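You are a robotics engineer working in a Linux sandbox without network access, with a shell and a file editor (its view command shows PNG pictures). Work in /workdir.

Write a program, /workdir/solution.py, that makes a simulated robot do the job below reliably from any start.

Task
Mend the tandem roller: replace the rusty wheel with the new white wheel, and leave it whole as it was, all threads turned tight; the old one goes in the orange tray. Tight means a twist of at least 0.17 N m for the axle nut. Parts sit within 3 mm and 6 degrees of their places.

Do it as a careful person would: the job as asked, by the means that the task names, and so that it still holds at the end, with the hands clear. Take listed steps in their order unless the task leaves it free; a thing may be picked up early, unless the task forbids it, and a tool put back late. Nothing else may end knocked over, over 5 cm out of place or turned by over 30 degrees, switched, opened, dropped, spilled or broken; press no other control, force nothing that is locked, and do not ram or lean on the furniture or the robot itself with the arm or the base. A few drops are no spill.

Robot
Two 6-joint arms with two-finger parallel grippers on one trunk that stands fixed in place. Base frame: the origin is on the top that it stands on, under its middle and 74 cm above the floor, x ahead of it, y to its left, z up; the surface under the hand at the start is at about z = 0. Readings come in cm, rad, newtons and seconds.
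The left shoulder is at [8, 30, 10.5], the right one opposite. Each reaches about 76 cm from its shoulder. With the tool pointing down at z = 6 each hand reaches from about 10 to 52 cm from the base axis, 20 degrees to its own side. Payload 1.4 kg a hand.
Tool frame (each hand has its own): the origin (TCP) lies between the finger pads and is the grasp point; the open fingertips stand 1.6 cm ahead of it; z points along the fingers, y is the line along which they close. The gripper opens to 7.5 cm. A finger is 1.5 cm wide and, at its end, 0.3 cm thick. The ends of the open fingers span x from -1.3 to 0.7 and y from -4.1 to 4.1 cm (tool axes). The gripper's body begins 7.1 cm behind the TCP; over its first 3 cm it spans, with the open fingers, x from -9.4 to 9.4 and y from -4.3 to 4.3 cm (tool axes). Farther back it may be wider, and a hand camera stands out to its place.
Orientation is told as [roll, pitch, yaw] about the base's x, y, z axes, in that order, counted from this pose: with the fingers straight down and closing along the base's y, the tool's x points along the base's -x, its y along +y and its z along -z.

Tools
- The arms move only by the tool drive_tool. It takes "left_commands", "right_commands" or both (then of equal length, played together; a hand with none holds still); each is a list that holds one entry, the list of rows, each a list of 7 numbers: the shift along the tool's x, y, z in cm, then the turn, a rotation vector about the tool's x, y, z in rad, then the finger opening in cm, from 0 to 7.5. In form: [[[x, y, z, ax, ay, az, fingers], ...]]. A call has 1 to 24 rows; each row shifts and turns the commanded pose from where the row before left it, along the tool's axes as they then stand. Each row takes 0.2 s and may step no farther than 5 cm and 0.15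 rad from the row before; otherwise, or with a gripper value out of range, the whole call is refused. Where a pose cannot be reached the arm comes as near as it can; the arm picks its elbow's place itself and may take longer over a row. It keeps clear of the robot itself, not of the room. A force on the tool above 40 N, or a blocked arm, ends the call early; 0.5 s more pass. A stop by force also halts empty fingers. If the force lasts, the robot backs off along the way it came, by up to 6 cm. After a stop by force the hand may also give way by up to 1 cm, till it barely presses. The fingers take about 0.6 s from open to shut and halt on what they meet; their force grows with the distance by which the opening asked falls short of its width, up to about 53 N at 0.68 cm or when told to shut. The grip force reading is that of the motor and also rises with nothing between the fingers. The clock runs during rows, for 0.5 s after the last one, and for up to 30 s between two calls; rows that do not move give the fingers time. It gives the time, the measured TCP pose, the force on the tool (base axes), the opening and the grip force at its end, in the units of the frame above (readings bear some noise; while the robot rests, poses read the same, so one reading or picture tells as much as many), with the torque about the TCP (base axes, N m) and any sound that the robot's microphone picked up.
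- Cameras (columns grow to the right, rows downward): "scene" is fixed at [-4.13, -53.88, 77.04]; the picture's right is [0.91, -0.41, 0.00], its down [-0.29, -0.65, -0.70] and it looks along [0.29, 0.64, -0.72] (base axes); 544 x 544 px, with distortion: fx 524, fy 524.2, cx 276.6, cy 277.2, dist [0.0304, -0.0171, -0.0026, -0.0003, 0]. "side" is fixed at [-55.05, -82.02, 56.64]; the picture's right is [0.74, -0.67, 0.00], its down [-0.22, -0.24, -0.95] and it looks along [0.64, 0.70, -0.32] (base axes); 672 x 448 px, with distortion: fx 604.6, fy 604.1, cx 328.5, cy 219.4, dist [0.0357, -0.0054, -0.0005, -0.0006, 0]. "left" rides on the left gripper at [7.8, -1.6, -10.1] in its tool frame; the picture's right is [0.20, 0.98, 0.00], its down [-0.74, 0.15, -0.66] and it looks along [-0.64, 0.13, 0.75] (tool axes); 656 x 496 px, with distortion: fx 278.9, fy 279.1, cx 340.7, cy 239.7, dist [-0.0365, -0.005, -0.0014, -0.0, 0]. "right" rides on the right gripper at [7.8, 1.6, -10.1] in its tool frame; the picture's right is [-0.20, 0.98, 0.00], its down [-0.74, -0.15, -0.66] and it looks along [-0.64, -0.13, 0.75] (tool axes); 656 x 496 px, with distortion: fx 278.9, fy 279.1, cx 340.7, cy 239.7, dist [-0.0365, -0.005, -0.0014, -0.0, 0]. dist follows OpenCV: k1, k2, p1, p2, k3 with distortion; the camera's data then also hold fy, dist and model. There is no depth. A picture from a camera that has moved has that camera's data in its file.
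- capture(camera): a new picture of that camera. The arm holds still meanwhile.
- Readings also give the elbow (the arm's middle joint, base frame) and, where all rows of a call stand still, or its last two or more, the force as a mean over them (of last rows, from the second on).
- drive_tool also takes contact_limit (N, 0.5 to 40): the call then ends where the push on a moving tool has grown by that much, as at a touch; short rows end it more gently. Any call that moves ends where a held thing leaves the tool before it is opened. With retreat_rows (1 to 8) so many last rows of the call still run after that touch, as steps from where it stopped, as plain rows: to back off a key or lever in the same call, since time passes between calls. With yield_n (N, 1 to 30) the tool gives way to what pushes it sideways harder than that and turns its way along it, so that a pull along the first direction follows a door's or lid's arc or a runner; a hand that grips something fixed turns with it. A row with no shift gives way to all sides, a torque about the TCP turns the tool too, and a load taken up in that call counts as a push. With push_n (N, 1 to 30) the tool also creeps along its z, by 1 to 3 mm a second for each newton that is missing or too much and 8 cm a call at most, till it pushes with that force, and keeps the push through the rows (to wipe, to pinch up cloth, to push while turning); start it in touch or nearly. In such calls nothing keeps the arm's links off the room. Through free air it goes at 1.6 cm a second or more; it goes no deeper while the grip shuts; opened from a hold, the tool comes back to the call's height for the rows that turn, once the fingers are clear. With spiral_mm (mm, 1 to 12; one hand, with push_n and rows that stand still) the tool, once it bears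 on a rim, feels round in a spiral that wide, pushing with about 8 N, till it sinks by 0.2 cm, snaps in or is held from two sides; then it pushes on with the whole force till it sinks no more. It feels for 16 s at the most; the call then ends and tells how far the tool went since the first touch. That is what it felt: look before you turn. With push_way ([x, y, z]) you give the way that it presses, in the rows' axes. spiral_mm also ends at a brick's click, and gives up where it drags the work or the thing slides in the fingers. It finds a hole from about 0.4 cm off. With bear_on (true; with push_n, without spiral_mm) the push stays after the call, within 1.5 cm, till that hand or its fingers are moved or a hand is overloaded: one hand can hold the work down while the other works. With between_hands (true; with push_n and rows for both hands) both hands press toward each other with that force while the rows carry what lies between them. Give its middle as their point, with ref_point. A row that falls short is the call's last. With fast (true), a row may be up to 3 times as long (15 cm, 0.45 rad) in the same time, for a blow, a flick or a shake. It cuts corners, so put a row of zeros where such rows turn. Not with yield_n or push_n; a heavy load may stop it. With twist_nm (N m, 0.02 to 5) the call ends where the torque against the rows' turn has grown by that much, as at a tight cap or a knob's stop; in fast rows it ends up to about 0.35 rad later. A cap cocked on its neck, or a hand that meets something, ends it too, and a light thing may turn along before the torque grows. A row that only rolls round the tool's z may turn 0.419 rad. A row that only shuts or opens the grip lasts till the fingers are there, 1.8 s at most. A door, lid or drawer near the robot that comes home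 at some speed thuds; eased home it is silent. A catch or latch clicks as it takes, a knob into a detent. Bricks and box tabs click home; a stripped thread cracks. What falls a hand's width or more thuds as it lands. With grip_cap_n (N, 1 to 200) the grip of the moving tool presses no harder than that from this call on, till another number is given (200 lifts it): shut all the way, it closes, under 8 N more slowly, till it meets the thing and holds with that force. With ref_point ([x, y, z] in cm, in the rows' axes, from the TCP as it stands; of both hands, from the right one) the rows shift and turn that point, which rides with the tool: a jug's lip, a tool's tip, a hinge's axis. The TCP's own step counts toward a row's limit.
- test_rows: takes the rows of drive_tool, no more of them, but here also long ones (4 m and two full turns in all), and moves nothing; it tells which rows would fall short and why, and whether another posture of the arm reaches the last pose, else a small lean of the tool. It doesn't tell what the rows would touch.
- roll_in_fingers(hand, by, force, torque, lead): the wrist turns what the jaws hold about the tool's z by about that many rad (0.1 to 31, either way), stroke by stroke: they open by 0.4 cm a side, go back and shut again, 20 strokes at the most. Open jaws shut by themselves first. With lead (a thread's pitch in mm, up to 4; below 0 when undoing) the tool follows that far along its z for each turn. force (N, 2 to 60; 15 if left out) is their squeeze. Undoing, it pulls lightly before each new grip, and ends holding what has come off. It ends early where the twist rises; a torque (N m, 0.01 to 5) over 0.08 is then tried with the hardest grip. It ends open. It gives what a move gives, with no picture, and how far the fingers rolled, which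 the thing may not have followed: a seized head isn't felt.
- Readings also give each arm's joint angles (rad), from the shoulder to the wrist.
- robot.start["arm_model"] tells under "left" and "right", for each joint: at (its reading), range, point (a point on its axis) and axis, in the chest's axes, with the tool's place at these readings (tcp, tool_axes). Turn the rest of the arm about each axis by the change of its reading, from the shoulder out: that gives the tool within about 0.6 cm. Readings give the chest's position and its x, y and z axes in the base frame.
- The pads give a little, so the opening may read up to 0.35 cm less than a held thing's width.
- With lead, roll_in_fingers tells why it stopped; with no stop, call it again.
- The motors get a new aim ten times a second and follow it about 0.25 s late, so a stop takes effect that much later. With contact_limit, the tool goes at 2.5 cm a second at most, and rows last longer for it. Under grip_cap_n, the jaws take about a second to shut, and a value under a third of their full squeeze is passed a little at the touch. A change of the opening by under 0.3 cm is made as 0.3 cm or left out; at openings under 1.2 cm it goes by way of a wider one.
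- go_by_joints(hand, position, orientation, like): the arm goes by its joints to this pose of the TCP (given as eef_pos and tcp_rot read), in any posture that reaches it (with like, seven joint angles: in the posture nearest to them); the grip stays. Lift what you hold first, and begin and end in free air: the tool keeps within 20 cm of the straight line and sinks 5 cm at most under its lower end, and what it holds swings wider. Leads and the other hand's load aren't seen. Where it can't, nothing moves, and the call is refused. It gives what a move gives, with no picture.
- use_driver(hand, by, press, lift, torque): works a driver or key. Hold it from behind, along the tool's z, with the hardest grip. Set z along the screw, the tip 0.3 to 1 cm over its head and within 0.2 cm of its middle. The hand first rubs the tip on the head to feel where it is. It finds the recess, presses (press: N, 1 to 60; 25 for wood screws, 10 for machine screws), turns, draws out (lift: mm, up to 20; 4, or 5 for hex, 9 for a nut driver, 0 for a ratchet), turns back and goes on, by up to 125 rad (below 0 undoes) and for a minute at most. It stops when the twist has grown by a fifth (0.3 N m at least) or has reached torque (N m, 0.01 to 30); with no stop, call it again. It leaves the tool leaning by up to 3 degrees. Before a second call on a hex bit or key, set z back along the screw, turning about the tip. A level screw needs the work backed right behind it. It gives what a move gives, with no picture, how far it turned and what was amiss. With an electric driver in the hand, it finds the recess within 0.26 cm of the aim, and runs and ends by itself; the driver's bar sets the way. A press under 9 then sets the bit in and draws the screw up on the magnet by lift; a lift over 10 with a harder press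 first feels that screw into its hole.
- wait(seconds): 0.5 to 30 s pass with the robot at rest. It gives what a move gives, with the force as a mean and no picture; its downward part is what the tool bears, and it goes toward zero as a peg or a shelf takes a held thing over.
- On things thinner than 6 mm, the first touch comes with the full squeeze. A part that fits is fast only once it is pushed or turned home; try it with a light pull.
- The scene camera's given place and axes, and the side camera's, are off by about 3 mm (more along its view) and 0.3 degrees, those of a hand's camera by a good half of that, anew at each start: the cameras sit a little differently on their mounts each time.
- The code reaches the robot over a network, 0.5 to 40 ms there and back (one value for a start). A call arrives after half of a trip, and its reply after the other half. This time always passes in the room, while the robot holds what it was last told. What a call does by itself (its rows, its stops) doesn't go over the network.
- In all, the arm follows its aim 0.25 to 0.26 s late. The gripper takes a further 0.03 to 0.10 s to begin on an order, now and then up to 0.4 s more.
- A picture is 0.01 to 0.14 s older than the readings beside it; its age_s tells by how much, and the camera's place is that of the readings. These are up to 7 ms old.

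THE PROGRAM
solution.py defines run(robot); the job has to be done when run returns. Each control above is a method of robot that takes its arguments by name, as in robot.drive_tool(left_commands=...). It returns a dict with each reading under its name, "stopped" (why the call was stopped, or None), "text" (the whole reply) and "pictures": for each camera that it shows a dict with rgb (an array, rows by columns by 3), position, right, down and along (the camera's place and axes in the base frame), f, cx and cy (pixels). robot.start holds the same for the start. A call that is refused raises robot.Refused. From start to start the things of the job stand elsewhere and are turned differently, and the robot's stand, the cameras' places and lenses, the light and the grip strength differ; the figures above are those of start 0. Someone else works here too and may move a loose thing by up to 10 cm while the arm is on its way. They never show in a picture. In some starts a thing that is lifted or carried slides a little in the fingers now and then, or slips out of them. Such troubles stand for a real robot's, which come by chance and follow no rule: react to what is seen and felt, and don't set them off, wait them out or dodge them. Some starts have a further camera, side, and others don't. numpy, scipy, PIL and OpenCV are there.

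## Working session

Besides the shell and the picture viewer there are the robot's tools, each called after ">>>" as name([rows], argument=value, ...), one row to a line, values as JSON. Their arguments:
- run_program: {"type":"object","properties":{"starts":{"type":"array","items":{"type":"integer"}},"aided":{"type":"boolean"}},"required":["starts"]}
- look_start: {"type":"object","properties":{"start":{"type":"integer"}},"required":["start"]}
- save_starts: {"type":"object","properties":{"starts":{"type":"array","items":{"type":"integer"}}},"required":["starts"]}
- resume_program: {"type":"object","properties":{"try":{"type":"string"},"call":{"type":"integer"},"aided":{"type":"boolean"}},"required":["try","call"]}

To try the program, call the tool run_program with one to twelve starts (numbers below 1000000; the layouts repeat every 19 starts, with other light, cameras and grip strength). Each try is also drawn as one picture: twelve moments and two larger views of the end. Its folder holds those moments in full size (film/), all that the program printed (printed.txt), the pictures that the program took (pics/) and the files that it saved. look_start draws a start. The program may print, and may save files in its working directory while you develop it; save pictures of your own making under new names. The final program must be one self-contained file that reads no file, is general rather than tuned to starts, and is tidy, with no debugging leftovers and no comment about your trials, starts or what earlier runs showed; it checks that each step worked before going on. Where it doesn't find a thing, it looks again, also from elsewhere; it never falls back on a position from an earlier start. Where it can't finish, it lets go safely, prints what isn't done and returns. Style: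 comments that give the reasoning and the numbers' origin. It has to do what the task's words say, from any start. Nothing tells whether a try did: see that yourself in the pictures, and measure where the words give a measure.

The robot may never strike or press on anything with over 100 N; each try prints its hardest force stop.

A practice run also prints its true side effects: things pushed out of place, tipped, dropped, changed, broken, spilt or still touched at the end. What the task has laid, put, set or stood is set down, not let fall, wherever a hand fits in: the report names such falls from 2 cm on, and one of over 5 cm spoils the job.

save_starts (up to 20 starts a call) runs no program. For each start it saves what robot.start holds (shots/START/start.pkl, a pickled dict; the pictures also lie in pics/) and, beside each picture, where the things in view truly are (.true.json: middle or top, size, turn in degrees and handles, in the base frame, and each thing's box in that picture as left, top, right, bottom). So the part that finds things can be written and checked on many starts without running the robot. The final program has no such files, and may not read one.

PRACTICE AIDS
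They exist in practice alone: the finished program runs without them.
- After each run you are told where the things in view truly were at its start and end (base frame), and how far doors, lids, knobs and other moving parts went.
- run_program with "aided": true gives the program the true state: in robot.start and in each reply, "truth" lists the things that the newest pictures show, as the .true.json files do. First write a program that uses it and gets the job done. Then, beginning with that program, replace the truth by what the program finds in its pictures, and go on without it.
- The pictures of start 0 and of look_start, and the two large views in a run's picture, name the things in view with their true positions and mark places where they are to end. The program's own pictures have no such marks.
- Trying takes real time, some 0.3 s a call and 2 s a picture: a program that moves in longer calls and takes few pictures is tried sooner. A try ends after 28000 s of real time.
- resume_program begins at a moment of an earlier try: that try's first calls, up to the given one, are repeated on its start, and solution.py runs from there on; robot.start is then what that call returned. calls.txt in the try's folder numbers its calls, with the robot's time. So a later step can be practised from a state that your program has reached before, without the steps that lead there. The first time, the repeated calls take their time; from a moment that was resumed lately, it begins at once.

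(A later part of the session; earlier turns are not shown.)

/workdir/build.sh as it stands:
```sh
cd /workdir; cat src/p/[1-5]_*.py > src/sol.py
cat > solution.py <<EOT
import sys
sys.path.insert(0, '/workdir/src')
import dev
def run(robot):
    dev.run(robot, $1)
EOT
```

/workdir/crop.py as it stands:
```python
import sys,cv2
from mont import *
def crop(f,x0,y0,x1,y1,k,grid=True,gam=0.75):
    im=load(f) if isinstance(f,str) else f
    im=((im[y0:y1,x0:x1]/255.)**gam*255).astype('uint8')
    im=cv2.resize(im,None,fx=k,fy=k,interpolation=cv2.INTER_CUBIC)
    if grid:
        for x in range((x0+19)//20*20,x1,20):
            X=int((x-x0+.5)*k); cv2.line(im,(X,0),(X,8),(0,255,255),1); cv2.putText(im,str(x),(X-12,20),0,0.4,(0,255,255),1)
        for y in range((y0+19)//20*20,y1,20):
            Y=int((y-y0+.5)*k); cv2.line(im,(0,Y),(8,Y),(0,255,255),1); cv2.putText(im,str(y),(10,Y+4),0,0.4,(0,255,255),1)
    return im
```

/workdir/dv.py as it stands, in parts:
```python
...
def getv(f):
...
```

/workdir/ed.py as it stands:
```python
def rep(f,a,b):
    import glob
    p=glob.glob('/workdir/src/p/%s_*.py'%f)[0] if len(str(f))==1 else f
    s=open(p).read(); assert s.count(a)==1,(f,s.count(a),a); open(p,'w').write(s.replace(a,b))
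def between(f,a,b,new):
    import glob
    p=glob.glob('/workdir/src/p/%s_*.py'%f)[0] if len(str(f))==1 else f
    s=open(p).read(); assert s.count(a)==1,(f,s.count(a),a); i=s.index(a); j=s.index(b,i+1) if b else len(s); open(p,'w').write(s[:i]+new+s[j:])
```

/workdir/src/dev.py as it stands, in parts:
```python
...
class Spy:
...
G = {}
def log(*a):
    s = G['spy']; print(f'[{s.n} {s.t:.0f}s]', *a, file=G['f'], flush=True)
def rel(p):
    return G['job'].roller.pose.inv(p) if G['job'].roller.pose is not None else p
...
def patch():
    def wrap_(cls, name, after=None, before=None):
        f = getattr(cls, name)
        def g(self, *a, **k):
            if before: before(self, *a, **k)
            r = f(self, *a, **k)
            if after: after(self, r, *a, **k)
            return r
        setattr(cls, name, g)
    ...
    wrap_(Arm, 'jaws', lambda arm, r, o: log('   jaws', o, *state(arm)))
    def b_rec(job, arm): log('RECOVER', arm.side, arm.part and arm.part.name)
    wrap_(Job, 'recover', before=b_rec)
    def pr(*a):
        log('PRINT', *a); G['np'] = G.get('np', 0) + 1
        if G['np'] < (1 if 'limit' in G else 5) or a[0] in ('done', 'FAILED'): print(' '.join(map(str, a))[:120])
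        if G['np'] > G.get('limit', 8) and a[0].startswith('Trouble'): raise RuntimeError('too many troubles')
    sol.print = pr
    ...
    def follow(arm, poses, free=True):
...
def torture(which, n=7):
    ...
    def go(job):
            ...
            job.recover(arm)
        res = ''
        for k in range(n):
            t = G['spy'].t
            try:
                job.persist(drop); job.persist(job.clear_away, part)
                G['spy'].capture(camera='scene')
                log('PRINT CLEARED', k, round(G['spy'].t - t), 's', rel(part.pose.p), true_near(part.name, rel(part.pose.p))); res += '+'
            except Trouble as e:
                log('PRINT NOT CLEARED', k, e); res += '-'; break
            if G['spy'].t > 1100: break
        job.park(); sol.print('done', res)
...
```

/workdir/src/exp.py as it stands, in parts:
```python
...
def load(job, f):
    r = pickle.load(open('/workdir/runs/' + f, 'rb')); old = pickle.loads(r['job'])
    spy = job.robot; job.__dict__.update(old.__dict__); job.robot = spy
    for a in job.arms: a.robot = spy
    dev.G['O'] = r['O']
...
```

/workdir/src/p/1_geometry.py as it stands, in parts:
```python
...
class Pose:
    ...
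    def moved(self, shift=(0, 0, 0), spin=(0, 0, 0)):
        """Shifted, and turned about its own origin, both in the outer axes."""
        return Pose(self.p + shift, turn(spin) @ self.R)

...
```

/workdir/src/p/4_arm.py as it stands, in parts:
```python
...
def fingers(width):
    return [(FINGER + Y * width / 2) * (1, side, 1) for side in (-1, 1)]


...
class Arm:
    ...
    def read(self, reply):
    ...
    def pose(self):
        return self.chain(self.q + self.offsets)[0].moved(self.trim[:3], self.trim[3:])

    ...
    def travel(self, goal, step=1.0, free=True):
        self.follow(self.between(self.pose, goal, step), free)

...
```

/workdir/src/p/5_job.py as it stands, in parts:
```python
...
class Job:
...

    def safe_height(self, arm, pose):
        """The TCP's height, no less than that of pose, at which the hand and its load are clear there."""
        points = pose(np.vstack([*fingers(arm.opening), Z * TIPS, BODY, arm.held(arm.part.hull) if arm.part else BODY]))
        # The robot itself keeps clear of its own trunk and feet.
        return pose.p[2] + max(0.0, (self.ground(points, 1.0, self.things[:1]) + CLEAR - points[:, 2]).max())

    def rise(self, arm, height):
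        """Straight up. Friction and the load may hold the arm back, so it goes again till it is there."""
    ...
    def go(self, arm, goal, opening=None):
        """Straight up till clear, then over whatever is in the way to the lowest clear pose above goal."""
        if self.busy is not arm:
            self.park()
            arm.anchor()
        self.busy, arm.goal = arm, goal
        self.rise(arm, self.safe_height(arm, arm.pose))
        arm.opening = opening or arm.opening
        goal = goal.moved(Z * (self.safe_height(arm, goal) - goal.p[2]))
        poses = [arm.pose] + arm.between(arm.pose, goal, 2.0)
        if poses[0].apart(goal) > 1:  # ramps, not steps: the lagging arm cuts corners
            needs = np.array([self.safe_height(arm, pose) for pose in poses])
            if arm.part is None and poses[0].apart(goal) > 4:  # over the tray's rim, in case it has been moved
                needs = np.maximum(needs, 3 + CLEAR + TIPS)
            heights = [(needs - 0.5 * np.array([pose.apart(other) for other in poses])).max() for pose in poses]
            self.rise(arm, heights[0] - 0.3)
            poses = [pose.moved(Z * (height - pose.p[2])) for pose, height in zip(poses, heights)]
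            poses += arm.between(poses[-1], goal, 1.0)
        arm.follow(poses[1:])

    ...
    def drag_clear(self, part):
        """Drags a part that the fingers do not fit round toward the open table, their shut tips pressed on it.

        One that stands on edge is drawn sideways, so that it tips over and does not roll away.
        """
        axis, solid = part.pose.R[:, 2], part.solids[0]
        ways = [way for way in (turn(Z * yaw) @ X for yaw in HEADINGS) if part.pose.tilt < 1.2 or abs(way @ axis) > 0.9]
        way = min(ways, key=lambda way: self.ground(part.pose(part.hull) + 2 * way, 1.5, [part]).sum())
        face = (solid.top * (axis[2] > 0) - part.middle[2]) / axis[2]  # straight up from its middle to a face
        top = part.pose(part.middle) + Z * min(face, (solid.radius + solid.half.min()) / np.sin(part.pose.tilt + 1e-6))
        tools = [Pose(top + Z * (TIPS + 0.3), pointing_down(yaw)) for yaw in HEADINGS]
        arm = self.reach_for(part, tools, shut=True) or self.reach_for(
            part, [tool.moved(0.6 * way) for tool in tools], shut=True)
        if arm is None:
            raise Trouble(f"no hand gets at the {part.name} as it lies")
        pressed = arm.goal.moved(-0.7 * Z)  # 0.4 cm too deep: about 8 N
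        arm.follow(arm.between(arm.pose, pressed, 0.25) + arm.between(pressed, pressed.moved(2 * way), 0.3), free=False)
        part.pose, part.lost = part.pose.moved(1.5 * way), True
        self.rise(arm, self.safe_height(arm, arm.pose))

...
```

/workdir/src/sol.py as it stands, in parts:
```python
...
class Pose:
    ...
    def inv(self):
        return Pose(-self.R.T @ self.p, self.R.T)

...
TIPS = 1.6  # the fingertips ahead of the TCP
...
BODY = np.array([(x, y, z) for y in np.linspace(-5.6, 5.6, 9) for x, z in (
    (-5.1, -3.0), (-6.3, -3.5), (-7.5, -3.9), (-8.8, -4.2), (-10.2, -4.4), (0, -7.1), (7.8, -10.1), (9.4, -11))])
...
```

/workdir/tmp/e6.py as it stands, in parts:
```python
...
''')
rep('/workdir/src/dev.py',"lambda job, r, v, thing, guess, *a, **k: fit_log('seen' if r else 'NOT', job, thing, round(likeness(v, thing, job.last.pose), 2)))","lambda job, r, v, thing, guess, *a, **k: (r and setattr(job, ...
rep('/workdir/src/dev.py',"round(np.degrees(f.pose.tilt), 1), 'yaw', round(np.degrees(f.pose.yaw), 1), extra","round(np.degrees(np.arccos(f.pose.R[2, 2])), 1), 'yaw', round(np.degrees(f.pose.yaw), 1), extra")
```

```bash
cd /workdir; grep -h "PRINT" runs/041_*/log.txt | cut -c1-160; python3 - <<'EOF'
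import pickle,re
t=open('/workdir/runs/041_start332/log.txt').read().split('\n')
i=[k for k,l in enumerate(t) if 'DRAG' in l][1]
for l in t[i-12:i]:
    if 'seen' not in l and 'NOT' not in l: print(l[:170])
EOF
```

```text
[18 22s] PRINT DRAG new white wheel true [-9.6 20.3  0. ] tilt 0 yaw 55.0 => true [-8.5 20.1  0. ] tilt 0 yaw 55.0
[89 178s] PRINT DRAG axle nut true [-8.9  3.4  0. ] tilt 0 yaw -42.0 => true [-8.2  4.2  0. ] tilt 0 yaw -42.0
[171 340s] PRINT DRAG side plate true [-14.8   6.4   0. ] tilt 0 yaw -90.0 => true [-14.6   6.6   0. ] tilt 0 yaw -90.0
[172 346s] PRINT done
[21 22s] PRINT DRAG new white wheel true [-12.3   5.7   0. ] tilt 0 yaw 63.0 => true [-11.5   5.7   0. ] tilt 0 yaw 64.0
[86 162s] PRINT DRAG axle nut true [-8.6 -1.1  0. ] tilt 0 yaw -35.0 => true [-7.8 -0.2  0. ] tilt 0 yaw -35.0
[167 317s] PRINT DRAG side plate true [-15.8  -8.5   0. ] tilt 0 yaw -90.0 => true [-13.   -7.4   0. ] tilt 0 yaw -86.0
[168 323s] PRINT done
[30 39s] PRINT DRAG new white wheel true [-11.3  -2.3   0. ] tilt 0 yaw -63.0 => true [-10.4  -2.2   0. ] tilt 0 yaw -62.0
[78 165s] PRINT DRAG axle nut true [-8.7  5.2  0. ] tilt 0 yaw -5.0 => true [-7.9  6.   0. ] tilt 0 yaw -5.0
[160 324s] PRINT DRAG side plate true [-19.4   1.1   0. ] tilt 0 yaw -90.0 => true [-18.4   1.1   0. ] tilt 0 yaw -89.0
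[161 330s] PRINT done
[78 159s] look right 43 0.91 corr [ 0.09 -0.12 -0.03] [-0.3 -0.1  0.1] at [-9.12  3.07  3.96] yaw 60 tilt 0.8 w 0.0
[79 160s]    travel [-8.88  3.38  3.96] -> [-8.82  3.37  3.9 ] yaw 60 tilt 0.1 w 0.0 g 40.9 F [-3.1, -5.0, -1.3] T 0.07
[80 161s]    travel [-8.88  3.38  3.23] -> [-9.11  3.2   3.13] yaw 60 tilt 0.2 w 0.0 g 40.5 F [-0.1, 0.1, 2.0] T 0.02
[81 162s]    settle 0.87 calls 1
[83 166s]    travel [-7.85  4.61  4.14] -> [-7.86  4.44  3.83] yaw 60 tilt 1.1 w 0.0 g 41.0 F [0.3, -0.9, -2.2] T -0.06
[84 167s]    travel [-7.85  4.61  4.44] -> [-7.95  4.61  4.16] yaw 60 tilt 0.8 w 0.0 g 41.1 F [-0.3, -0.7, -2.4] T 0.02
[84 167s] go left [-9.66  6.81  9.  ] -52 tilt 0
[84 167s] go right [  6.87 -30.13  12.19] 0 tilt 1
[85 168s]    travel [-7.95  4.61  5.5 ] -> [-8.03  4.52  5.21] yaw 60 tilt 1.1 w 0.0 g 41.6 F [-0.3, -1.2, -1.2] T 0.03
[89 178s] look left 113 0.93 corr [-0.01  0.15 -0.  ] [-0.   0.1  0.2] at [-9.81  6.82  8.97] yaw -52 tilt 0.4 w 7.5
```

```bash
cd /workdir && python3 - <<'EOF'
import pickle,re
for s in (332,333):
  t=open(f'/workdir/runs/041_start{s}/log.txt').read().split('\n')
  i=[k for k,l in enumerate(t) if 'DRAG' in l][2]
  j=max(k for k in range(i) if ' w 0.0' in t[k] and 'look' in t[k] or ' w 0.1' in t[k] and 'look' in t[k])
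  for l in t[j-3:j+6]:
    if 'NOT' not in l: print(l[:150])
  f=open(f'/workdir/runs/041_start{s}/calls.pkl','rb'); n=int(t[j].split()[0][1:])
  try:
    while 1:
        d=pickle.load(f); side=t[j].split()[3]
        if n<d['n']<n+7: print(d['n'],len(d['kw'].get(side+'_commands',[[]])[0]),d['r'][side+'_eef_pos'],d['r'][side+'_wrist_force'])
  except EOFError: pass
EOF
```

```text
[162 328s] look left 88 0.92 corr [0.02 0.01 0.04] [0.  0.1 0.1] at [-16.45   9.05   8.97] yaw -62 tilt 0.5 w 7.5
[162 328s]    seen1 side plate 153 0.97 [-14.87   6.39   0.02] tilt 0.5 yaw -0.5 0.99 true [-14.8   6.4   0. ] tilt 0 yaw -90.0
[163 328s] go left [-14.17   6.39   2.22] -60 tilt 0
[165 331s] look left 76 0.88 corr [-0.04 -0.13  0.01] [-0.1  0.1 -0.3] at [-14.2    6.28   3.7 ] yaw -60 tilt 0.2 w 0.0
[166 332s]    travel [-14.17   6.39   2.22] -> [-14.17   6.51   2.21] yaw -60 tilt 0.2 w 0.0 g 40.9 F [-0.3, -0.6, 1.7] T -0.06
[168 336s]    travel [-13.26   7.45   4.41] -> [-13.2    7.46   4.4 ] yaw -60 tilt 1.7 w 0.0 g 41.0 F [-0.6, -0.9, -2.9] T 0.02
[168 336s] go left [-15.67  10.27   9.  ] -59 tilt 0
[169 338s]    travel [-13.2    7.46   6.83] -> [-13.18   7.49   6.89] yaw -60 tilt 1.7 w 7.5 g 0.1 F [0.4, -0.4, -1.4] T -0.03
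[171 340s] look left 61 0.86 corr [ 0.07  0.06 -0.02] [ 0.  -0.   0.3] at [-15.55  10.24   9.09] yaw -59 tilt 0.6 w 7.5
166 4 [19.16, 7.58, 2.34] [-0.3, -0.6, 1.7]
167 11 [20.06, 8.53, 2.02] [0.7, -5.5, 4.2]
168 4 [20.11, 8.55, 4.53] [-0.6, -0.9, -2.9]
169 5 [20.12, 8.59, 7.02] [0.4, -0.4, -1.4]
170 5 [17.69, 11.29, 9.23] [2.8, -1.9, 0.9]
[156 302s] look left 41 1.0 corr [0.06 0.1  0.03] [ 0.2 -0.2  0.1] at [-17.17  -5.66   8.98] yaw -62 tilt 0.8 w 7.5
[156 302s]    seen1 side plate 144 0.91 [-15.82  -8.51   0.01] tilt 0.2 yaw -0.5 0.99 true [-15.8  -8.5   0. ] tilt 0 yaw -90.0
[157 302s] go left [-15.12  -8.51   2.21] -60 tilt 0
[159 306s] look left 40 0.98 corr [-0.07 -0.    0.05] [ 0.1 -0.1 -0.2] at [-15.14  -8.25   3.7 ] yaw -60 tilt 0.3 w 0.0
[160 307s]    travel [-15.12  -8.51   3.7 ] -> [-15.21  -8.42   3.6 ] yaw -60 tilt 0.4 w 0.0 g 41.1 F [-1.2, 2.8, 0.0] T -0.05
[161 308s]    travel [-15.12  -8.51   2.21] -> [-14.95  -8.22   2.03] yaw -60 tilt 0.4 w 0.0 g 40.6 F [-0.4, -1.1, 2.2] T 0.03
[162 308s]    settle 0.7 calls 1
[164 313s]    travel [-14.47  -8.14   3.13] -> [-14.21  -8.03   3.13] yaw -60 tilt 2.9 w 0.0 g 40.8 F [0.4, 0.0, -2.1] T 0.05
[164 313s] go left [-16.06  -5.17   9.  ] -60 tilt 0
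160 2 [22.27, -2.91, 3.69] [-1.2, 2.8, 0.0]
161 3 [22.54, -2.72, 2.12] [-0.4, -1.1, 2.2]
162 1 [22.5, -2.99, 2.35] [-1.2, 3.9, -0.8]
163 12 [23.04, -2.65, 2.01] [-0.9, -5.0, 6.4]
164 3 [23.3, -2.54, 3.24] [0.4, 0.0, -2.1]
165 6 [23.3, -2.59, 7.01] [1.3, -2.2, -2.0]
```

```bash
cd /workdir && cat > tmp/e3.py <<'EOF'
import sys; sys.path.insert(0,'/workdir')
from ed import *
between(5,"    def safe_height(self, arm, pose):","        # The robot itself keeps",'''    def safe_height(self, arm, pose, opening=None):
        """The TCP's height, no less than that of pose, at which hand and load are clear there, also while it opens."""
        hand = [finger for width in np.linspace(arm.opening, opening or arm.opening, 4) for finger in fingers(width)]
        points = pose(np.vstack([*hand, Z * TIPS, BODY] + ([arm.held(arm.part.hull)] if arm.part else [])))
''')
rep(5,'''        self.rise(arm, self.safe_height(arm, arm.pose))
        arm.opening = opening or arm.opening''','''        self.rise(arm, self.safe_height(arm, arm.pose, opening))
        arm.opening = opening or arm.opening''')
rep(5,'''        arm.follow(arm.between(arm.pose, pressed, 0.25) + arm.between(pressed, pressed.moved(2 * way), 0.3), free=False)
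        part.pose, part.lost = part.pose.moved(1.5 * way), True
''','''        arm.travel(pressed, 0.25, free=False)
        arm.follow(arm.between(pressed, pressed.moved(2.5 * way), 0.3), free=False)
        part.pose, part.lost = part.pose.moved(1.3 * way), True  # the soft arm gives by about half
''')
rep('src/dev.py',"""        if G['np'] > G.get('limit', 8)""","""        G['nf'] = (G.get('nf', 0) + 1) * ('not to be found' in a[0])
        if G['nf'] > 1 and G.get('limit') == 1000: G['nf'] = -1; raise Abort()
        if G['np'] > G.get('limit', 8)""")
rep('src/dev.py',"G = {}\n","G = {}\nclass Abort(Exception): pass\n")
rep('src/dev.py',"            except Trouble as e:\n                log('PRINT NOT","            except (Trouble, Abort) as e:\n                log('PRINT NOT")
rep('src/dev.py',"    def b_rec(job","    wrap_(Job, 'drag_clear', before=lambda job, part: log('PRINT drag', rel(part.pose(part.middle)), part.pose.R[:, 2]))\n    wrap_(Job, 'roll_over', before=lambda job, part: log('PRINT roll_over', rel(part.pose(part.middle)), part.pose.R[:, 2]))\n    def b_rec(job")
EOF
python3 tmp/e3.py && awk 'length>120{print FILENAME": "FNR}' src/p/*; sh build.sh "only=dev.torture('nut', 10)"; python3 -c "
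import sys; sys.path.insert(0,'/workdir')
from dv import *
class Stop(Exception): pass
for s in (324,327,328,329,326):
    f=[f for f in sorted(glob.glob(f'runs/039_start{s}/v*.pkl')) if 'scene' not in f and 'side' not in f][-1]; v=getv(f); j=v.job
    for a in j.arms: a.mishaps=[]
    n=[n for n in j.nuts if n.pose.tilt>0.01 or n.lost][0]
    def go(arm,tool,o=None): print(s,arm.side, j.roller.pose.inv(n.pose(n.middle)), j.roller.pose.inv(tool((0,0,TIPS))), np.degrees(tool.yaw).round(), round(tool.tilt,2), o); raise Stop
    j.go=go
    for fn in (j.roll_over,j.drag_clear):
        try: fn(n)
        except Stop: pass
        except Trouble as e: print(s,e)
"
```

```text
324 left [-2.52  0.49  2.4 ] [-2.52  0.49  3.9 ] -75.0 0.0 0.1
324 left [-2.52  0.49  2.4 ] [-2.52  0.49  3.9 ] -75.0 0.0 0.1
327 left [-2.72  5.72  2.41] [-2.72  5.72  3.91] -30.0 0.0 0.1
327 left [-2.72  5.72  2.41] [-2.72  5.72  3.91] -30.0 0.0 0.1
328 right [-3.27  2.09  2.22] [-1.7  -2.47  8.4 ] 56.0 0.0 None
328 right [-3.27  2.09  2.22] [-1.7  -2.47  8.4 ] 56.0 0.0 None
329 right [-21.11 -19.35   1.2 ] [-21.11 -19.35   0.8 ] 132.0 0.0 3.8
329 right [-21.11 -19.35   1.2 ] [-21.11 -19.35   2.7 ] 30.0 0.0 0.1
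326 left [-17.2   25.41   1.21] [-16.6   25.41   2.71] 15.0 0.0 0.1
326 left [-17.2   25.41   1.21] [-16.6   25.41   2.71] 15.0 0.0 0.1
```

>>> run_program(starts=[320,321,323,324,325,326,327,328,329,331,335,336], aided=true)

```text
start 320: the program ran to its end; ended at 1127 s after 705 calls; force stops 0; side effects: none; picture: runs/042_start320/film.png
truly, at the start (base frame, cm): white wheel middle [27.8, 4.6, 2.4], turned -90.0 degrees; white wheel middle [11.0, 7.1, 0.8], turned -127.0 degrees; side plate middle [28.5, 1.0, 4.1], turned -90.0 degrees; axle nut middle [27.8, 4.6, 4.2], turned -90.0 degrees; axle nut middle [27.8, -2.6, 4.2], turned -90.0 degrees; rusty wheel middle [27.8, -2.6, 2.4], turned -90.0 degrees; orange tray top [27.8, -22.5, 0.4], turned -90.0 degrees; orange tray middle [27.8, -22.5, 1.5], turned -90.0 degrees; plate gasket middle [30.8, -43.5, 2.0], turned 0.0 degrees; parts board middle [28.8, -46.5, 0.9], turned -90.0 degrees; backplate middle [30.8, -50.7, 2.1], turned 0.0 degrees; plate nut middle [17.0, -40.7, 1.5], turned -90.0 degrees; leaflet middle [51.0, 0.0, 13.3], turned -91.0 degrees; thumb turn middle [17.0, -52.1, 1.9], turned -90.0 degrees; door offcut middle [32.8, -69.0, 3.2], turned -90.0 degrees; leaflet middle [53.9, -69.0, 13.3], turned -90.0 degrees
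truly, at the end (base frame, cm): white wheel middle [27.8, 4.6, 2.4], turned -90.0 degrees; white wheel middle [11.0, 7.1, 0.8], turned -127.0 degrees; side plate middle [28.5, 1.0, 4.1], turned -90.0 degrees; axle nut middle [27.8, 4.6, 4.2], turned -90.0 degrees; axle nut middle [15.0, -0.7, 0.7], turned 170.0 degrees; rusty wheel middle [27.8, -2.6, 2.4], turned -90.0 degrees; orange tray top [27.8, -22.5, 0.4], turned -90.0 degrees; orange tray middle [27.8, -22.5, 1.5], turned -90.0 degrees; plate gasket middle [30.8, -43.5, 2.0], turned 0.0 degrees; parts board middle [28.8, -46.5, 0.9], turned -90.0 degrees; backplate middle [30.8, -50.7, 2.1], turned 0.0 degrees; plate nut middle [17.0, -40.7, 1.5], turned -90.0 degrees; plate nut middle [17.0, -46.3, 1.5], turned -90.0 degrees; leaflet middle [51.0, 0.0, 13.3], turned -91.0 degrees; thumb turn middle [17.0, -52.1, 1.9], turned -90.0 degrees; door offcut middle [32.8, -69.0, 3.2], turned -90.0 degrees
done ++++++

start 321: the program ran to its end; ended at 304 s after 207 calls; force stops 0; side effects: none; picture: runs/042_start321/film.png
truly, at the start (base frame, cm): white wheel middle [37.8, 9.6, 2.4], turned -90.0 degrees; white wheel middle [21.5, 18.6, 0.8], turned 46.0 degrees; side plate middle [38.5, 6.0, 4.1], turned -90.0 degrees; axle nut middle [37.8, 9.6, 4.2], turned -90.0 degrees; axle nut middle [37.8, 2.4, 4.2], turned -90.0 degrees; rusty wheel middle [37.8, 2.4, 2.4], turned -90.0 degrees; orange tray top [37.8, -17.5, 0.4], turned -90.0 degrees; plate gasket middle [40.8, -38.5, 2.0], turned 0.0 degrees; orange tray middle [37.8, -17.5, 1.5], turned -90.0 degrees; parts board middle [38.8, -41.5, 0.9], turned -90.0 degrees; plate nut middle [27.0, -35.7, 1.5], turned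 -90.0 degrees; backplate middle [40.8, -45.7, 2.1], turned 0.0 degrees; plate nut middle [27.0, -41.3, 1.5], turned -90.0 degrees; thumb turn middle [27.0, -47.1, 1.9], turned -90.0 degrees; leaflet middle [62.1, 10.3, 13.3], turned -94.0 degrees; door offcut middle [42.8, -64.0, 3.2], turned -90.0 degrees
truly, at the end (base frame, cm): white wheel middle [37.8, 9.6, 2.4], turned -90.0 degrees; white wheel middle [21.5, 18.6, 0.8], turned 46.0 degrees; side plate middle [38.5, 6.0, 4.1], turned -90.0 degrees; axle nut middle [37.8, 9.6, 4.2], turned -90.0 degrees; axle nut middle [9.6, -2.1, 1.2], turned 2.0 degrees; rusty wheel middle [37.8, 2.4, 2.4], turned -90.0 degrees; orange tray top [37.8, -17.5, 0.4], turned -90.0 degrees; plate gasket middle [40.8, -38.5, 2.0], turned 0.0 degrees; parts board middle [38.8, -41.5, 0.9], turned -90.0 degrees; orange tray middle [37.8, -17.5, 1.5], turned -90.0 degrees; plate nut middle [27.0, -35.7, 1.5], turned -90.0 degrees; backplate middle [40.8, -45.7, 2.1], turned 0.0 degrees; plate nut middle [27.0, -41.3, 1.5], turned -90.0 degrees; thumb turn middle [27.0, -47.1, 1.9], turned -90.0 degrees; leaflet middle [62.1, 10.3, 13.3], turned -94.0 degrees; door offcut middle [42.8, -64.0, 3.2], turned -90.0 degrees
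done ++-

start 323: the program ran to its end; ended at 811 s after 598 calls; force stops 1, the hardest at 40 N; side effects: none; picture: runs/042_start323/film.png
truly, at the start (base frame, cm): white wheel middle [32.8, 4.6, 2.4], turned -90.0 degrees; white wheel middle [18.0, 23.2, 0.8], turned -49.0 degrees; side plate middle [33.5, 1.0, 4.1], turned -90.0 degrees; axle nut middle [32.8, 4.6, 4.2], turned -90.0 degrees; axle nut middle [32.8, -2.6, 4.2], turned -90.0 degrees; rusty wheel middle [32.8, -2.6, 2.4], turned -90.0 degrees; orange tray top [32.8, -22.5, 0.4], turned -90.0 degrees; orange tray middle [32.8, -22.5, 1.5], turned -90.0 degrees; plate gasket middle [35.8, -43.5, 2.0], turned 0.0 degrees; parts board middle [33.8, -46.5, 0.9], turned -90.0 degrees; plate nut middle [22.0, -40.7, 1.5], turned -90.0 degrees; backplate middle [35.8, -50.7, 2.1], turned 0.0 degrees; plate nut middle [22.0, -46.3, 1.5], turned -90.0 degrees; leaflet middle [59.7, 1.9, 13.3], turned -90.0 degrees; door offcut middle [37.8, -69.0, 3.2], turned -90.0 degrees; leaflet middle [58.9, -69.0, 13.3], turned -90.0 degrees
truly, at the end (base frame, cm): white wheel middle [32.8, 4.6, 2.4], turned -90.0 degrees; white wheel middle [18.0, 23.2, 0.8], turned -49.0 degrees; side plate middle [33.5, 1.0, 4.1], turned -90.0 degrees; axle nut middle [32.8, 4.6, 4.2], turned -90.0 degrees; axle nut middle [23.5, -2.4, 0.7], turned -32.0 degrees; rusty wheel middle [32.8, -2.6, 2.4], turned -90.0 degrees; orange tray top [32.8, -22.5, 0.4], turned -90.0 degrees; orange tray middle [32.8, -22.5, 1.5], turned -90.0 degrees; plate gasket middle [35.8, -43.5, 2.0], turned 0.0 degrees; parts board middle [33.8, -46.5, 0.9], turned -90.0 degrees; plate nut middle [22.0, -40.7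, 1.5], turned -90.0 degrees; backplate middle [35.8, -50.7, 2.1], turned 0.0 degrees; plate nut middle [22.0, -46.3, 1.5], turned -90.0 degrees; leaflet middle [59.7, 1.9, 13.3], turned -90.0 degrees; door offcut middle [37.8, -69.0, 3.2], turned -90.0 degrees; leaflet middle [58.9, -69.0, 13.3], turned -90.0 degrees
done ++++++++++

start 324: the program ran to its end; ended at 838 s after 578 calls; force stops 0; side effects: td nut0 on the floor; picture: runs/042_start324/film.png
truly, at the start (base frame, cm): white wheel middle [37.8, 9.6, 2.4], turned -90.0 degrees; white wheel middle [26.7, 9.3, 0.8], turned -147.0 degrees; side plate middle [38.5, 6.0, 4.1], turned -90.0 degrees; axle nut middle [37.8, 9.6, 4.2], turned -90.0 degrees; axle nut middle [37.8, 2.4, 4.2], turned -90.0 degrees; rusty wheel middle [37.8, 2.4, 2.4], turned -90.0 degrees; orange tray top [37.8, -17.5, 0.4], turned -90.0 degrees; plate gasket middle [40.8, -38.5, 2.0], turned 0.0 degrees; orange tray middle [37.8, -17.5, 1.5], turned -90.0 degrees; parts board middle [38.8, -41.5, 0.9], turned -90.0 degrees; plate nut middle [27.0, -35.7, 1.5], turned -90.0 degrees; backplate middle [40.8, -45.7, 2.1], turned 0.0 degrees; plate nut middle [27.0, -41.3, 1.5], turned -90.0 degrees; thumb turn middle [27.0, -47.1, 1.9], turned -90.0 degrees; leaflet middle [61.5, -1.4, 13.3], turned -91.0 degrees; door offcut middle [42.8, -64.0, 3.2], turned -90.0 degrees
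truly, at the end (base frame, cm): white wheel middle [37.8, 9.6, 2.4], turned -90.0 degrees; white wheel middle [26.8, 9.0, 0.8], turned -152.0 degrees; side plate middle [38.5, 6.0, 4.1], turned -90.0 degrees; axle nut middle [37.8, 2.4, 4.2], turned -90.0 degrees; rusty wheel middle [37.8, 2.4, 2.4], turned -90.0 degrees; orange tray top [37.8, -17.5, 0.4], turned -90.0 degrees; plate gasket middle [40.8, -38.5, 2.0], turned 0.0 degrees; orange tray middle [37.8, -17.5, 1.5], turned -90.0 degrees; parts board middle [38.8, -41.5, 0.9], turned -90.0 degrees; plate nut middle [27.0, -35.7, 1.5], turned -90.0 degrees; backplate middle [40.8, -45.7, 2.1], turned 0.0 degrees; plate nut middle [27.0, -41.3, 1.5], turned -90.0 degrees; thumb turn middle [27.0, -47.1, 1.9], turned -90.0 degrees; leaflet middle [61.5, -1.4, 13.3], turned -91.0 degrees; door offcut middle [42.8, -64.0, 3.2], turned -90.0 degrees; leaflet middle [63.9, -64.0, 13.3], turned -90.0 degrees
done +++++-

start 325: the program ran to its end; ended at 1105 s after 774 calls; force stops 0; side effects: none; picture: runs/042_start325/film.png
truly, at the start (base frame, cm): white wheel middle [27.8, 4.6, 2.4], turned -90.0 degrees; white wheel middle [12.4, 9.2, 0.8], turned 175.0 degrees; side plate middle [28.5, 1.0, 4.1], turned -90.0 degrees; axle nut middle [27.8, 4.6, 4.2], turned -90.0 degrees; axle nut middle [27.8, -2.6, 4.2], turned -90.0 degrees; rusty wheel middle [27.8, -2.6, 2.4], turned -90.0 degrees; orange tray top [27.8, -22.5, 0.4], turned -90.0 degrees; orange tray middle [27.8, -22.5, 1.5], turned -90.0 degrees; leaflet middle [50.8, 13.8, 13.3], turned -90.0 degrees; plate gasket middle [30.8, -43.5, 2.0], turned 0.0 degrees; parts board middle [28.8, -46.5, 0.9], turned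 -90.0 degrees; backplate middle [30.8, -50.7, 2.1], turned 0.0 degrees; plate nut middle [17.0, -40.7, 1.5], turned -90.0 degrees; plate nut middle [17.0, -46.3, 1.5], turned -90.0 degrees; thumb turn middle [17.0, -52.1, 1.9], turned -90.0 degrees; door offcut middle [32.8, -69.0, 3.2], turned -90.0 degrees
truly, at the end (base frame, cm): white wheel middle [27.8, 4.6, 2.4], turned -90.0 degrees; white wheel middle [12.5, 9.1, 0.8], turned 172.0 degrees; side plate middle [28.5, 1.0, 4.1], turned -90.0 degrees; axle nut middle [27.8, 4.6, 4.2], turned -90.0 degrees; axle nut middle [25.1, 34.5, 0.7], turned -163.0 degrees; rusty wheel middle [27.8, -2.6, 2.4], turned -90.0 degrees; orange tray top [27.8, -22.5, 0.4], turned -90.0 degrees; orange tray middle [27.8, -22.5, 1.5], turned -90.0 degrees; plate gasket middle [30.8, -43.5, 2.0], turned 0.0 degrees; leaflet middle [50.8, 13.8, 13.3], turned -90.0 degrees; parts board middle [28.8, -46.5, 0.9], turned -90.0 degrees; backplate middle [30.8, -50.7, 2.1], turned 0.0 degrees; plate nut middle [17.0, -40.7, 1.5], turned -90.0 degrees; plate nut middle [17.0, -46.3, 1.5], turned -90.0 degrees; thumb turn middle [17.0, -52.1, 1.9], turned -90.0 degrees; door offcut middle [32.8, -69.0, 3.2], turned -90.0 degrees
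done ++++++++++

start 326: the program ran to its end; ended at 839 s after 591 calls; force stops 0; side effects: td nut0 on the floor; picture: runs/042_start326/film.png
truly, at the start (base frame, cm): white wheel middle [32.8, 4.6, 2.4], turned -90.0 degrees; white wheel middle [13.1, 2.0, 0.8], turned 92.0 degrees; side plate middle [33.5, 1.0, 4.1], turned -90.0 degrees; axle nut middle [32.8, 4.6, 4.2], turned -90.0 degrees; axle nut middle [32.8, -2.6, 4.2], turned -90.0 degrees; rusty wheel middle [32.8, -2.6, 2.4], turned -90.0 degrees; orange tray top [32.8, -22.5, 0.4], turned -90.0 degrees; orange tray middle [32.8, -22.5, 1.5], turned -90.0 degrees; plate gasket middle [35.8, -43.5, 2.0], turned 0.0 degrees; parts board middle [33.8, -46.5, 0.9], turned -90.0 degrees; plate nut middle [22.0, -40.7, 1.5], turned -90.0 degrees; backplate middle [35.8, -50.7, 2.1], turned 0.0 degrees; leaflet middle [54.3, 7.4, 13.3], turned -85.0 degrees; plate nut middle [22.0, -46.3, 1.5], turned -90.0 degrees; thumb turn middle [22.0, -52.1, 1.9], turned -90.0 degrees; door offcut middle [37.8, -69.0, 3.2], turned -90.0 degrees
truly, at the end (base frame, cm): white wheel middle [32.8, 4.6, 2.4], turned -91.0 degrees; white wheel middle [13.1, 2.0, 0.8], turned 92.0 degrees; side plate middle [33.5, 1.0, 4.1], turned -90.0 degrees; axle nut middle [32.8, -2.6, 4.2], turned -90.0 degrees; rusty wheel middle [32.8, -2.6, 2.4], turned -90.0 degrees; orange tray top [32.8, -22.5, 0.4], turned -90.0 degrees; orange tray middle [32.8, -22.5, 1.5], turned -90.0 degrees; plate gasket middle [35.8, -43.5, 2.0], turned 0.0 degrees; parts board middle [33.8, -46.5, 0.9], turned -90.0 degrees; plate nut middle [22.0, -40.7, 1.5], turned -90.0 degrees; backplate middle [35.8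, -50.7, 2.1], turned 0.0 degrees; leaflet middle [54.3, 7.4, 13.3], turned -85.0 degrees; plate nut middle [22.0, -46.3, 1.5], turned -90.0 degrees; thumb turn middle [22.0, -52.1, 1.9], turned -90.0 degrees; door offcut middle [37.8, -69.0, 3.2], turned -90.0 degrees; leaflet middle [58.9, -69.0, 13.3], turned -90.0 degrees
done +++++++-

start 327: the program ran to its end; ended at 1191 s after 792 calls; force stops 1, the hardest at 40 N; side effects: none; picture: runs/042_start327/film.png
truly, at the start (base frame, cm): white wheel middle [32.8, 14.6, 2.4], turned -90.0 degrees; white wheel middle [42.8, 15.4, 0.8], turned -155.0 degrees; side plate middle [33.5, 11.0, 4.1], turned -90.0 degrees; axle nut middle [32.8, 14.6, 4.2], turned -90.0 degrees; axle nut middle [32.8, 7.4, 4.2], turned -90.0 degrees; rusty wheel middle [32.8, 7.4, 2.4], turned -90.0 degrees; orange tray top [32.8, -12.5, 0.4], turned -90.0 degrees; plate gasket middle [35.8, -33.5, 2.0], turned 0.0 degrees; parts board middle [33.8, -36.5, 0.9], turned -90.0 degrees; backplate middle [35.8, -40.7, 2.1], turned 0.0 degrees; plate nut middle [22.0, -30.7, 1.5], turned -90.0 degrees; leaflet middle [59.3, 19.6, 13.3], turned -91.0 degrees; orange tray middle [32.8, -12.5, 1.5], turned -90.0 degrees; plate nut middle [22.0, -36.3, 1.5], turned -90.0 degrees; thumb turn middle [22.0, -42.1, 1.9], turned -90.0 degrees; door offcut middle [37.8, -59.0, 3.2], turned -90.0 degrees
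truly, at the end (base frame, cm): white wheel middle [32.8, 14.6, 2.4], turned -90.0 degrees; white wheel middle [43.0, 8.9, 0.8], turned -149.0 degrees; side plate middle [33.5, 11.0, 4.1], turned -90.0 degrees; axle nut middle [19.5, 14.5, 0.7], turned 146.0 degrees; axle nut middle [32.8, 7.4, 4.2], turned -90.0 degrees; rusty wheel middle [32.8, 7.4, 2.4], turned -90.0 degrees; orange tray top [32.8, -12.5, 0.4], turned -90.0 degrees; plate gasket middle [35.8, -33.5, 2.0], turned 0.0 degrees; parts board middle [33.8, -36.5, 0.9], turned -90.0 degrees; backplate middle [35.8, -40.7, 2.1], turned 0.0 degrees; leaflet middle [59.3, 19.6, 13.3], turned -91.0 degrees; plate nut middle [22.0, -30.7, 1.5], turned -90.0 degrees; orange tray middle [32.8, -12.5, 1.5], turned -90.0 degrees; plate nut middle [22.0, -36.3, 1.5], turned -90.0 degrees; thumb turn middle [22.0, -42.1, 1.9], turned -90.0 degrees; door offcut middle [37.8, -59.0, 3.2], turned -90.0 degrees
done ++++++++

start 328: the program ran to its end; ended at 1141 s after 759 calls; force stops 0; side effects: none; picture: runs/042_start328/film.png
truly, at the start (base frame, cm): white wheel middle [27.8, 4.6, 2.4], turned -90.0 degrees; white wheel middle [35.9, 10.5, 0.8], turned 82.0 degrees; side plate middle [28.5, 1.0, 4.1], turned -90.0 degrees; axle nut middle [27.8, 4.6, 4.2], turned -90.0 degrees; axle nut middle [27.8, -2.6, 4.2], turned -90.0 degrees; rusty wheel middle [27.8, -2.6, 2.4], turned -90.0 degrees; orange tray top [27.8, -22.5, 0.4], turned -90.0 degrees; orange tray middle [27.8, -22.5, 1.5], turned -90.0 degrees; plate gasket middle [30.8, -43.5, 2.0], turned 0.0 degrees; parts board middle [28.8, -46.5, 0.9], turned -90.0 degrees; backplate middle [30.8, -50.7, 2.1],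 turned 0.0 degrees; plate nut middle [17.0, -40.7, 1.5], turned -90.0 degrees; leaflet middle [53.2, 2.9, 13.3], turned -89.0 degrees; plate nut middle [17.0, -46.3, 1.5], turned -90.0 degrees; door offcut middle [32.8, -69.0, 3.2], turned -90.0 degrees; leaflet middle [53.9, -69.0, 13.3], turned -90.0 degrees
truly, at the end (base frame, cm): white wheel middle [27.8, 4.6, 2.4], turned -90.0 degrees; white wheel middle [35.9, 10.5, 0.8], turned 82.0 degrees; side plate middle [28.5, 1.0, 4.1], turned -90.0 degrees; axle nut middle [18.2, -5.7, 0.7], turned -44.0 degrees; axle nut middle [27.8, -2.6, 4.2], turned -90.0 degrees; rusty wheel middle [27.8, -2.6, 2.4], turned -90.0 degrees; orange tray top [27.8, -22.5, 0.4], turned -90.0 degrees; orange tray middle [27.8, -22.5, 1.5], turned -90.0 degrees; plate gasket middle [30.8, -43.5, 2.0], turned 0.0 degrees; parts board middle [28.8, -46.5, 0.9], turned -90.0 degrees; backplate middle [30.8, -50.7, 2.1], turned 0.0 degrees; plate nut middle [17.0, -40.7, 1.5], turned -90.0 degrees; leaflet middle [53.2, 2.9, 13.3], turned -89.0 degrees; plate nut middle [17.0, -46.3, 1.5], turned -90.0 degrees; thumb turn middle [17.0, -52.1, 1.9], turned -90.0 degrees; door offcut middle [32.8, -69.0, 3.2], turned -90.0 degrees
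done +++++++++

start 329: the program ran to its end; ended at 489 s after 288 calls; force stops 0; side effects: none; picture: runs/042_start329/film.png
truly, at the start (base frame, cm): white wheel middle [32.8, 4.6, 2.4], turned -90.0 degrees; white wheel middle [21.1, 6.3, 0.8], turned -80.0 degrees; side plate middle [33.5, 1.0, 4.1], turned -90.0 degrees; axle nut middle [32.8, 4.6, 4.2], turned -90.0 degrees; axle nut middle [32.8, -2.6, 4.2], turned -90.0 degrees; rusty wheel middle [32.8, -2.6, 2.4], turned -90.0 degrees; orange tray top [32.8, -22.5, 0.4], turned -90.0 degrees; orange tray middle [32.8, -22.5, 1.5], turned -90.0 degrees; plate gasket middle [35.8, -43.5, 2.0], turned 0.0 degrees; leaflet middle [53.8, 11.7, 13.3], turned -77.0 degrees; parts board middle [33.8, -46.5, 0.9], turned -90.0 degrees; plate nut middle [22.0, -40.7, 1.5], turned -90.0 degrees; backplate middle [35.8, -50.7, 2.1], turned 0.0 degrees; door offcut middle [37.8, -69.0, 3.2], turned -90.0 degrees; leaflet middle [58.9, -69.0, 13.3], turned -90.0 degrees
truly, at the end (base frame, cm): white wheel middle [32.8, 4.6, 2.4], turned -90.0 degrees; white wheel middle [21.1, 6.3, 0.8], turned -80.0 degrees; side plate middle [33.5, 1.0, 4.1], turned -90.0 degrees; axle nut middle [32.8, 4.6, 4.2], turned -90.0 degrees; axle nut middle [10.9, -24.5, 1.2], turned -121.0 degrees; rusty wheel middle [32.8, -2.6, 2.4], turned -90.0 degrees; orange tray top [32.8, -22.5, 0.4], turned -90.0 degrees; orange tray middle [32.8, -22.5, 1.5], turned -90.0 degrees; leaflet middle [53.8, 11.7, 13.3], turned -77.0 degrees; plate gasket middle [35.8, -43.5, 2.0], turned 0.0 degrees; parts board middle [33.8, -46.5, 0.9], turned -90.0 degrees; backplate middle [35.8, -50.7, 2.1], turned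 0.0 degrees; plate nut middle [22.0, -40.7, 1.5], turned -90.0 degrees; thumb turn middle [22.0, -52.1, 1.9], turned -90.0 degrees; door offcut middle [37.8, -69.0, 3.2], turned -90.0 degrees; leaflet middle [58.9, -69.0, 13.3], turned -90.0 degrees
done -

start 331: the program ran to its end; ended at 691 s after 450 calls; force stops 1, the hardest at 40 N; side effects: none; picture: runs/042_start331/film.png
truly, at the start (base frame, cm): white wheel middle [32.8, 4.6, 2.4], turned -90.0 degrees; white wheel middle [22.0, 16.6, 0.8], turned 46.0 degrees; side plate middle [33.5, 1.0, 4.1], turned -90.0 degrees; axle nut middle [32.8, 4.6, 4.2], turned -90.0 degrees; axle nut middle [32.8, -2.6, 4.2], turned -90.0 degrees; rusty wheel middle [32.8, -2.6, 2.4], turned -90.0 degrees; orange tray top [32.8, -22.5, 0.4], turned -90.0 degrees; orange tray middle [32.8, -22.5, 1.5], turned -90.0 degrees; plate gasket middle [35.8, -43.5, 2.0], turned 0.0 degrees; parts board middle [33.8, -46.5, 0.9], turned -90.0 degrees; plate nut middle [22.0, -40.7, 1.5], turned -90.0 degrees; backplate middle [35.8, -50.7, 2.1], turned 0.0 degrees; plate nut middle [22.0, -46.3, 1.5], turned -90.0 degrees; leaflet middle [57.4, 6.4, 13.3], turned -97.0 degrees; thumb turn middle [22.0, -52.1, 1.9], turned -90.0 degrees; door offcut middle [37.8, -69.0, 3.2], turned -90.0 degrees
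truly, at the end (base frame, cm): white wheel middle [32.8, 4.6, 2.4], turned -91.0 degrees; white wheel middle [22.0, 16.6, 0.8], turned 46.0 degrees; side plate middle [33.5, 1.0, 4.1], turned -90.0 degrees; axle nut middle [32.8, 4.6, 4.2], turned -90.0 degrees; axle nut middle [-6.2, 16.7, 1.2], turned -37.0 degrees; rusty wheel middle [32.8, -2.6, 2.4], turned -90.0 degrees; orange tray top [32.8, -22.5, 0.4], turned -90.0 degrees; orange tray middle [32.8, -22.5, 1.5], turned -90.0 degrees; plate gasket middle [35.8, -43.5, 2.0], turned 0.0 degrees; parts board middle [33.8, -46.5, 0.9], turned -90.0 degrees; backplate middle [35.8, -50.7, 2.1], turned 0.0 degrees; plate nut middle [22.0, -40.7, 1.5], turned -90.0 degrees; plate nut middle [22.0, -46.3, 1.5], turned -90.0 degrees; leaflet middle [57.4, 6.4, 13.3], turned -97.0 degrees; thumb turn middle [22.0, -52.1, 1.9], turned -90.0 degrees; door offcut middle [37.8, -69.0, 3.2], turned -90.0 degrees
done +++-

start 335: the program ran to its end; ended at 1151 s after 736 calls; force stops 0; side effects: none; picture: runs/042_start335/film.png
truly, at the start (base frame, cm): white wheel middle [32.8, 14.6, 2.4], turned -90.0 degrees; white wheel middle [17.8, 8.9, 0.8], turned 7.0 degrees; side plate middle [33.5, 11.0, 4.1], turned -90.0 degrees; axle nut middle [32.8, 14.6, 4.2], turned -90.0 degrees; axle nut middle [32.8, 7.4, 4.2], turned -90.0 degrees; rusty wheel middle [32.8, 7.4, 2.4], turned -90.0 degrees; orange tray top [32.8, -12.5, 0.4], turned -90.0 degrees; plate gasket middle [35.8, -33.5, 2.0], turned 0.0 degrees; leaflet middle [52.4, 20.5, 13.3], turned -75.0 degrees; parts board middle [33.8, -36.5, 0.9], turned -90.0 degrees; backplate middle [35.8, -40.7, 2.1], turned 0.0 degrees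; plate nut middle [22.0, -30.7, 1.5], turned -90.0 degrees; orange tray middle [32.8, -12.5, 1.5], turned -90.0 degrees; plate nut middle [22.0, -36.3, 1.5], turned -90.0 degrees; thumb turn middle [22.0, -42.1, 1.9], turned -90.0 degrees; door offcut middle [37.8, -59.0, 3.2], turned -90.0 degrees
truly, at the end (base frame, cm): white wheel middle [32.8, 14.6, 2.4], turned -90.0 degrees; white wheel middle [16.7, 10.1, 0.8], turned 20.0 degrees; side plate middle [33.5, 11.0, 4.1], turned -90.0 degrees; axle nut middle [32.8, 14.6, 4.2], turned -90.0 degrees; axle nut middle [23.5, 4.6, 0.7], turned -66.0 degrees; rusty wheel middle [32.8, 7.4, 2.4], turned -90.0 degrees; orange tray top [32.8, -12.5, 0.4], turned -90.0 degrees; plate gasket middle [35.8, -33.5, 2.0], turned 0.0 degrees; leaflet middle [52.4, 20.5, 13.3], turned -75.0 degrees; parts board middle [33.8, -36.5, 0.9], turned -90.0 degrees; backplate middle [35.8, -40.7, 2.1], turned 0.0 degrees; plate nut middle [22.0, -30.7, 1.5], turned -90.0 degrees; orange tray middle [32.8, -12.5, 1.5], turned -90.0 degrees; plate nut middle [22.0, -36.3, 1.5], turned -90.0 degrees; thumb turn middle [22.0, -42.1, 1.9], turned -90.0 degrees; door offcut middle [37.8, -59.0, 3.2], turned -90.0 degrees
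done +++++++

start 336: the program ran to its end; ended at 462 s after 273 calls; force stops 0; side effects: td nut0 on the floor; picture: runs/042_start336/film.png
truly, at the start (base frame, cm): white wheel middle [27.8, 4.6, 2.4], turned -90.0 degrees; white wheel middle [19.9, 23.0, 0.8], turned -100.0 degrees; side plate middle [28.5, 1.0, 4.1], turned -90.0 degrees; axle nut middle [27.8, 4.6, 4.2], turned -90.0 degrees; axle nut middle [27.8, -2.6, 4.2], turned -90.0 degrees; rusty wheel middle [27.8, -2.6, 2.4], turned -90.0 degrees; orange tray top [27.8, -22.5, 0.4], turned -90.0 degrees; orange tray middle [27.8, -22.5, 1.5], turned -90.0 degrees; plate gasket middle [30.8, -43.5, 2.0], turned 0.0 degrees; parts board middle [28.8, -46.5, 0.9], turned -90.0 degrees; backplate middle [30.8, -50.7, 2.1], turned 0.0 degrees; plate nut middle [17.0, -40.7, 1.5], turned -90.0 degrees; plate nut middle [17.0, -46.3, 1.5], turned -90.0 degrees; leaflet middle [51.0, -0.6, 13.3], turned -93.0 degrees; door offcut middle [32.8, -69.0, 3.2], turned -90.0 degrees; leaflet middle [53.9, -69.0, 13.3], turned -90.0 degrees
truly, at the end (base frame, cm): white wheel middle [27.8, 4.6, 2.4], turned -90.0 degrees; white wheel middle [19.9, 23.0, 0.8], turned -100.0 degrees; side plate middle [28.5, 1.0, 4.1], turned -90.0 degrees; axle nut middle [27.8, -2.6, 4.2], turned -90.0 degrees; rusty wheel middle [27.8, -2.6, 2.4], turned -90.0 degrees; orange tray top [27.8, -22.5, 0.4], turned -90.0 degrees; orange tray middle [27.8, -22.5, 1.5], turned -90.0 degrees; plate gasket middle [30.8, -43.5, 2.0], turned 0.0 degrees; parts board middle [28.8, -46.5, 0.9], turned -90.0 degrees; backplate middle [30.8, -50.7, 2.1], turned 0.0 degrees; plate nut middle [17.0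, -40.7, 1.5], turned -90.0 degrees; plate nut middle [17.0, -46.3, 1.5], turned -90.0 degrees; leaflet middle [51.0, -0.6, 13.3], turned -93.0 degrees; door offcut middle [32.8, -69.0, 3.2], turned -90.0 degrees; leaflet middle [53.9, -69.0, 13.3], turned -90.0 degrees
done -
```

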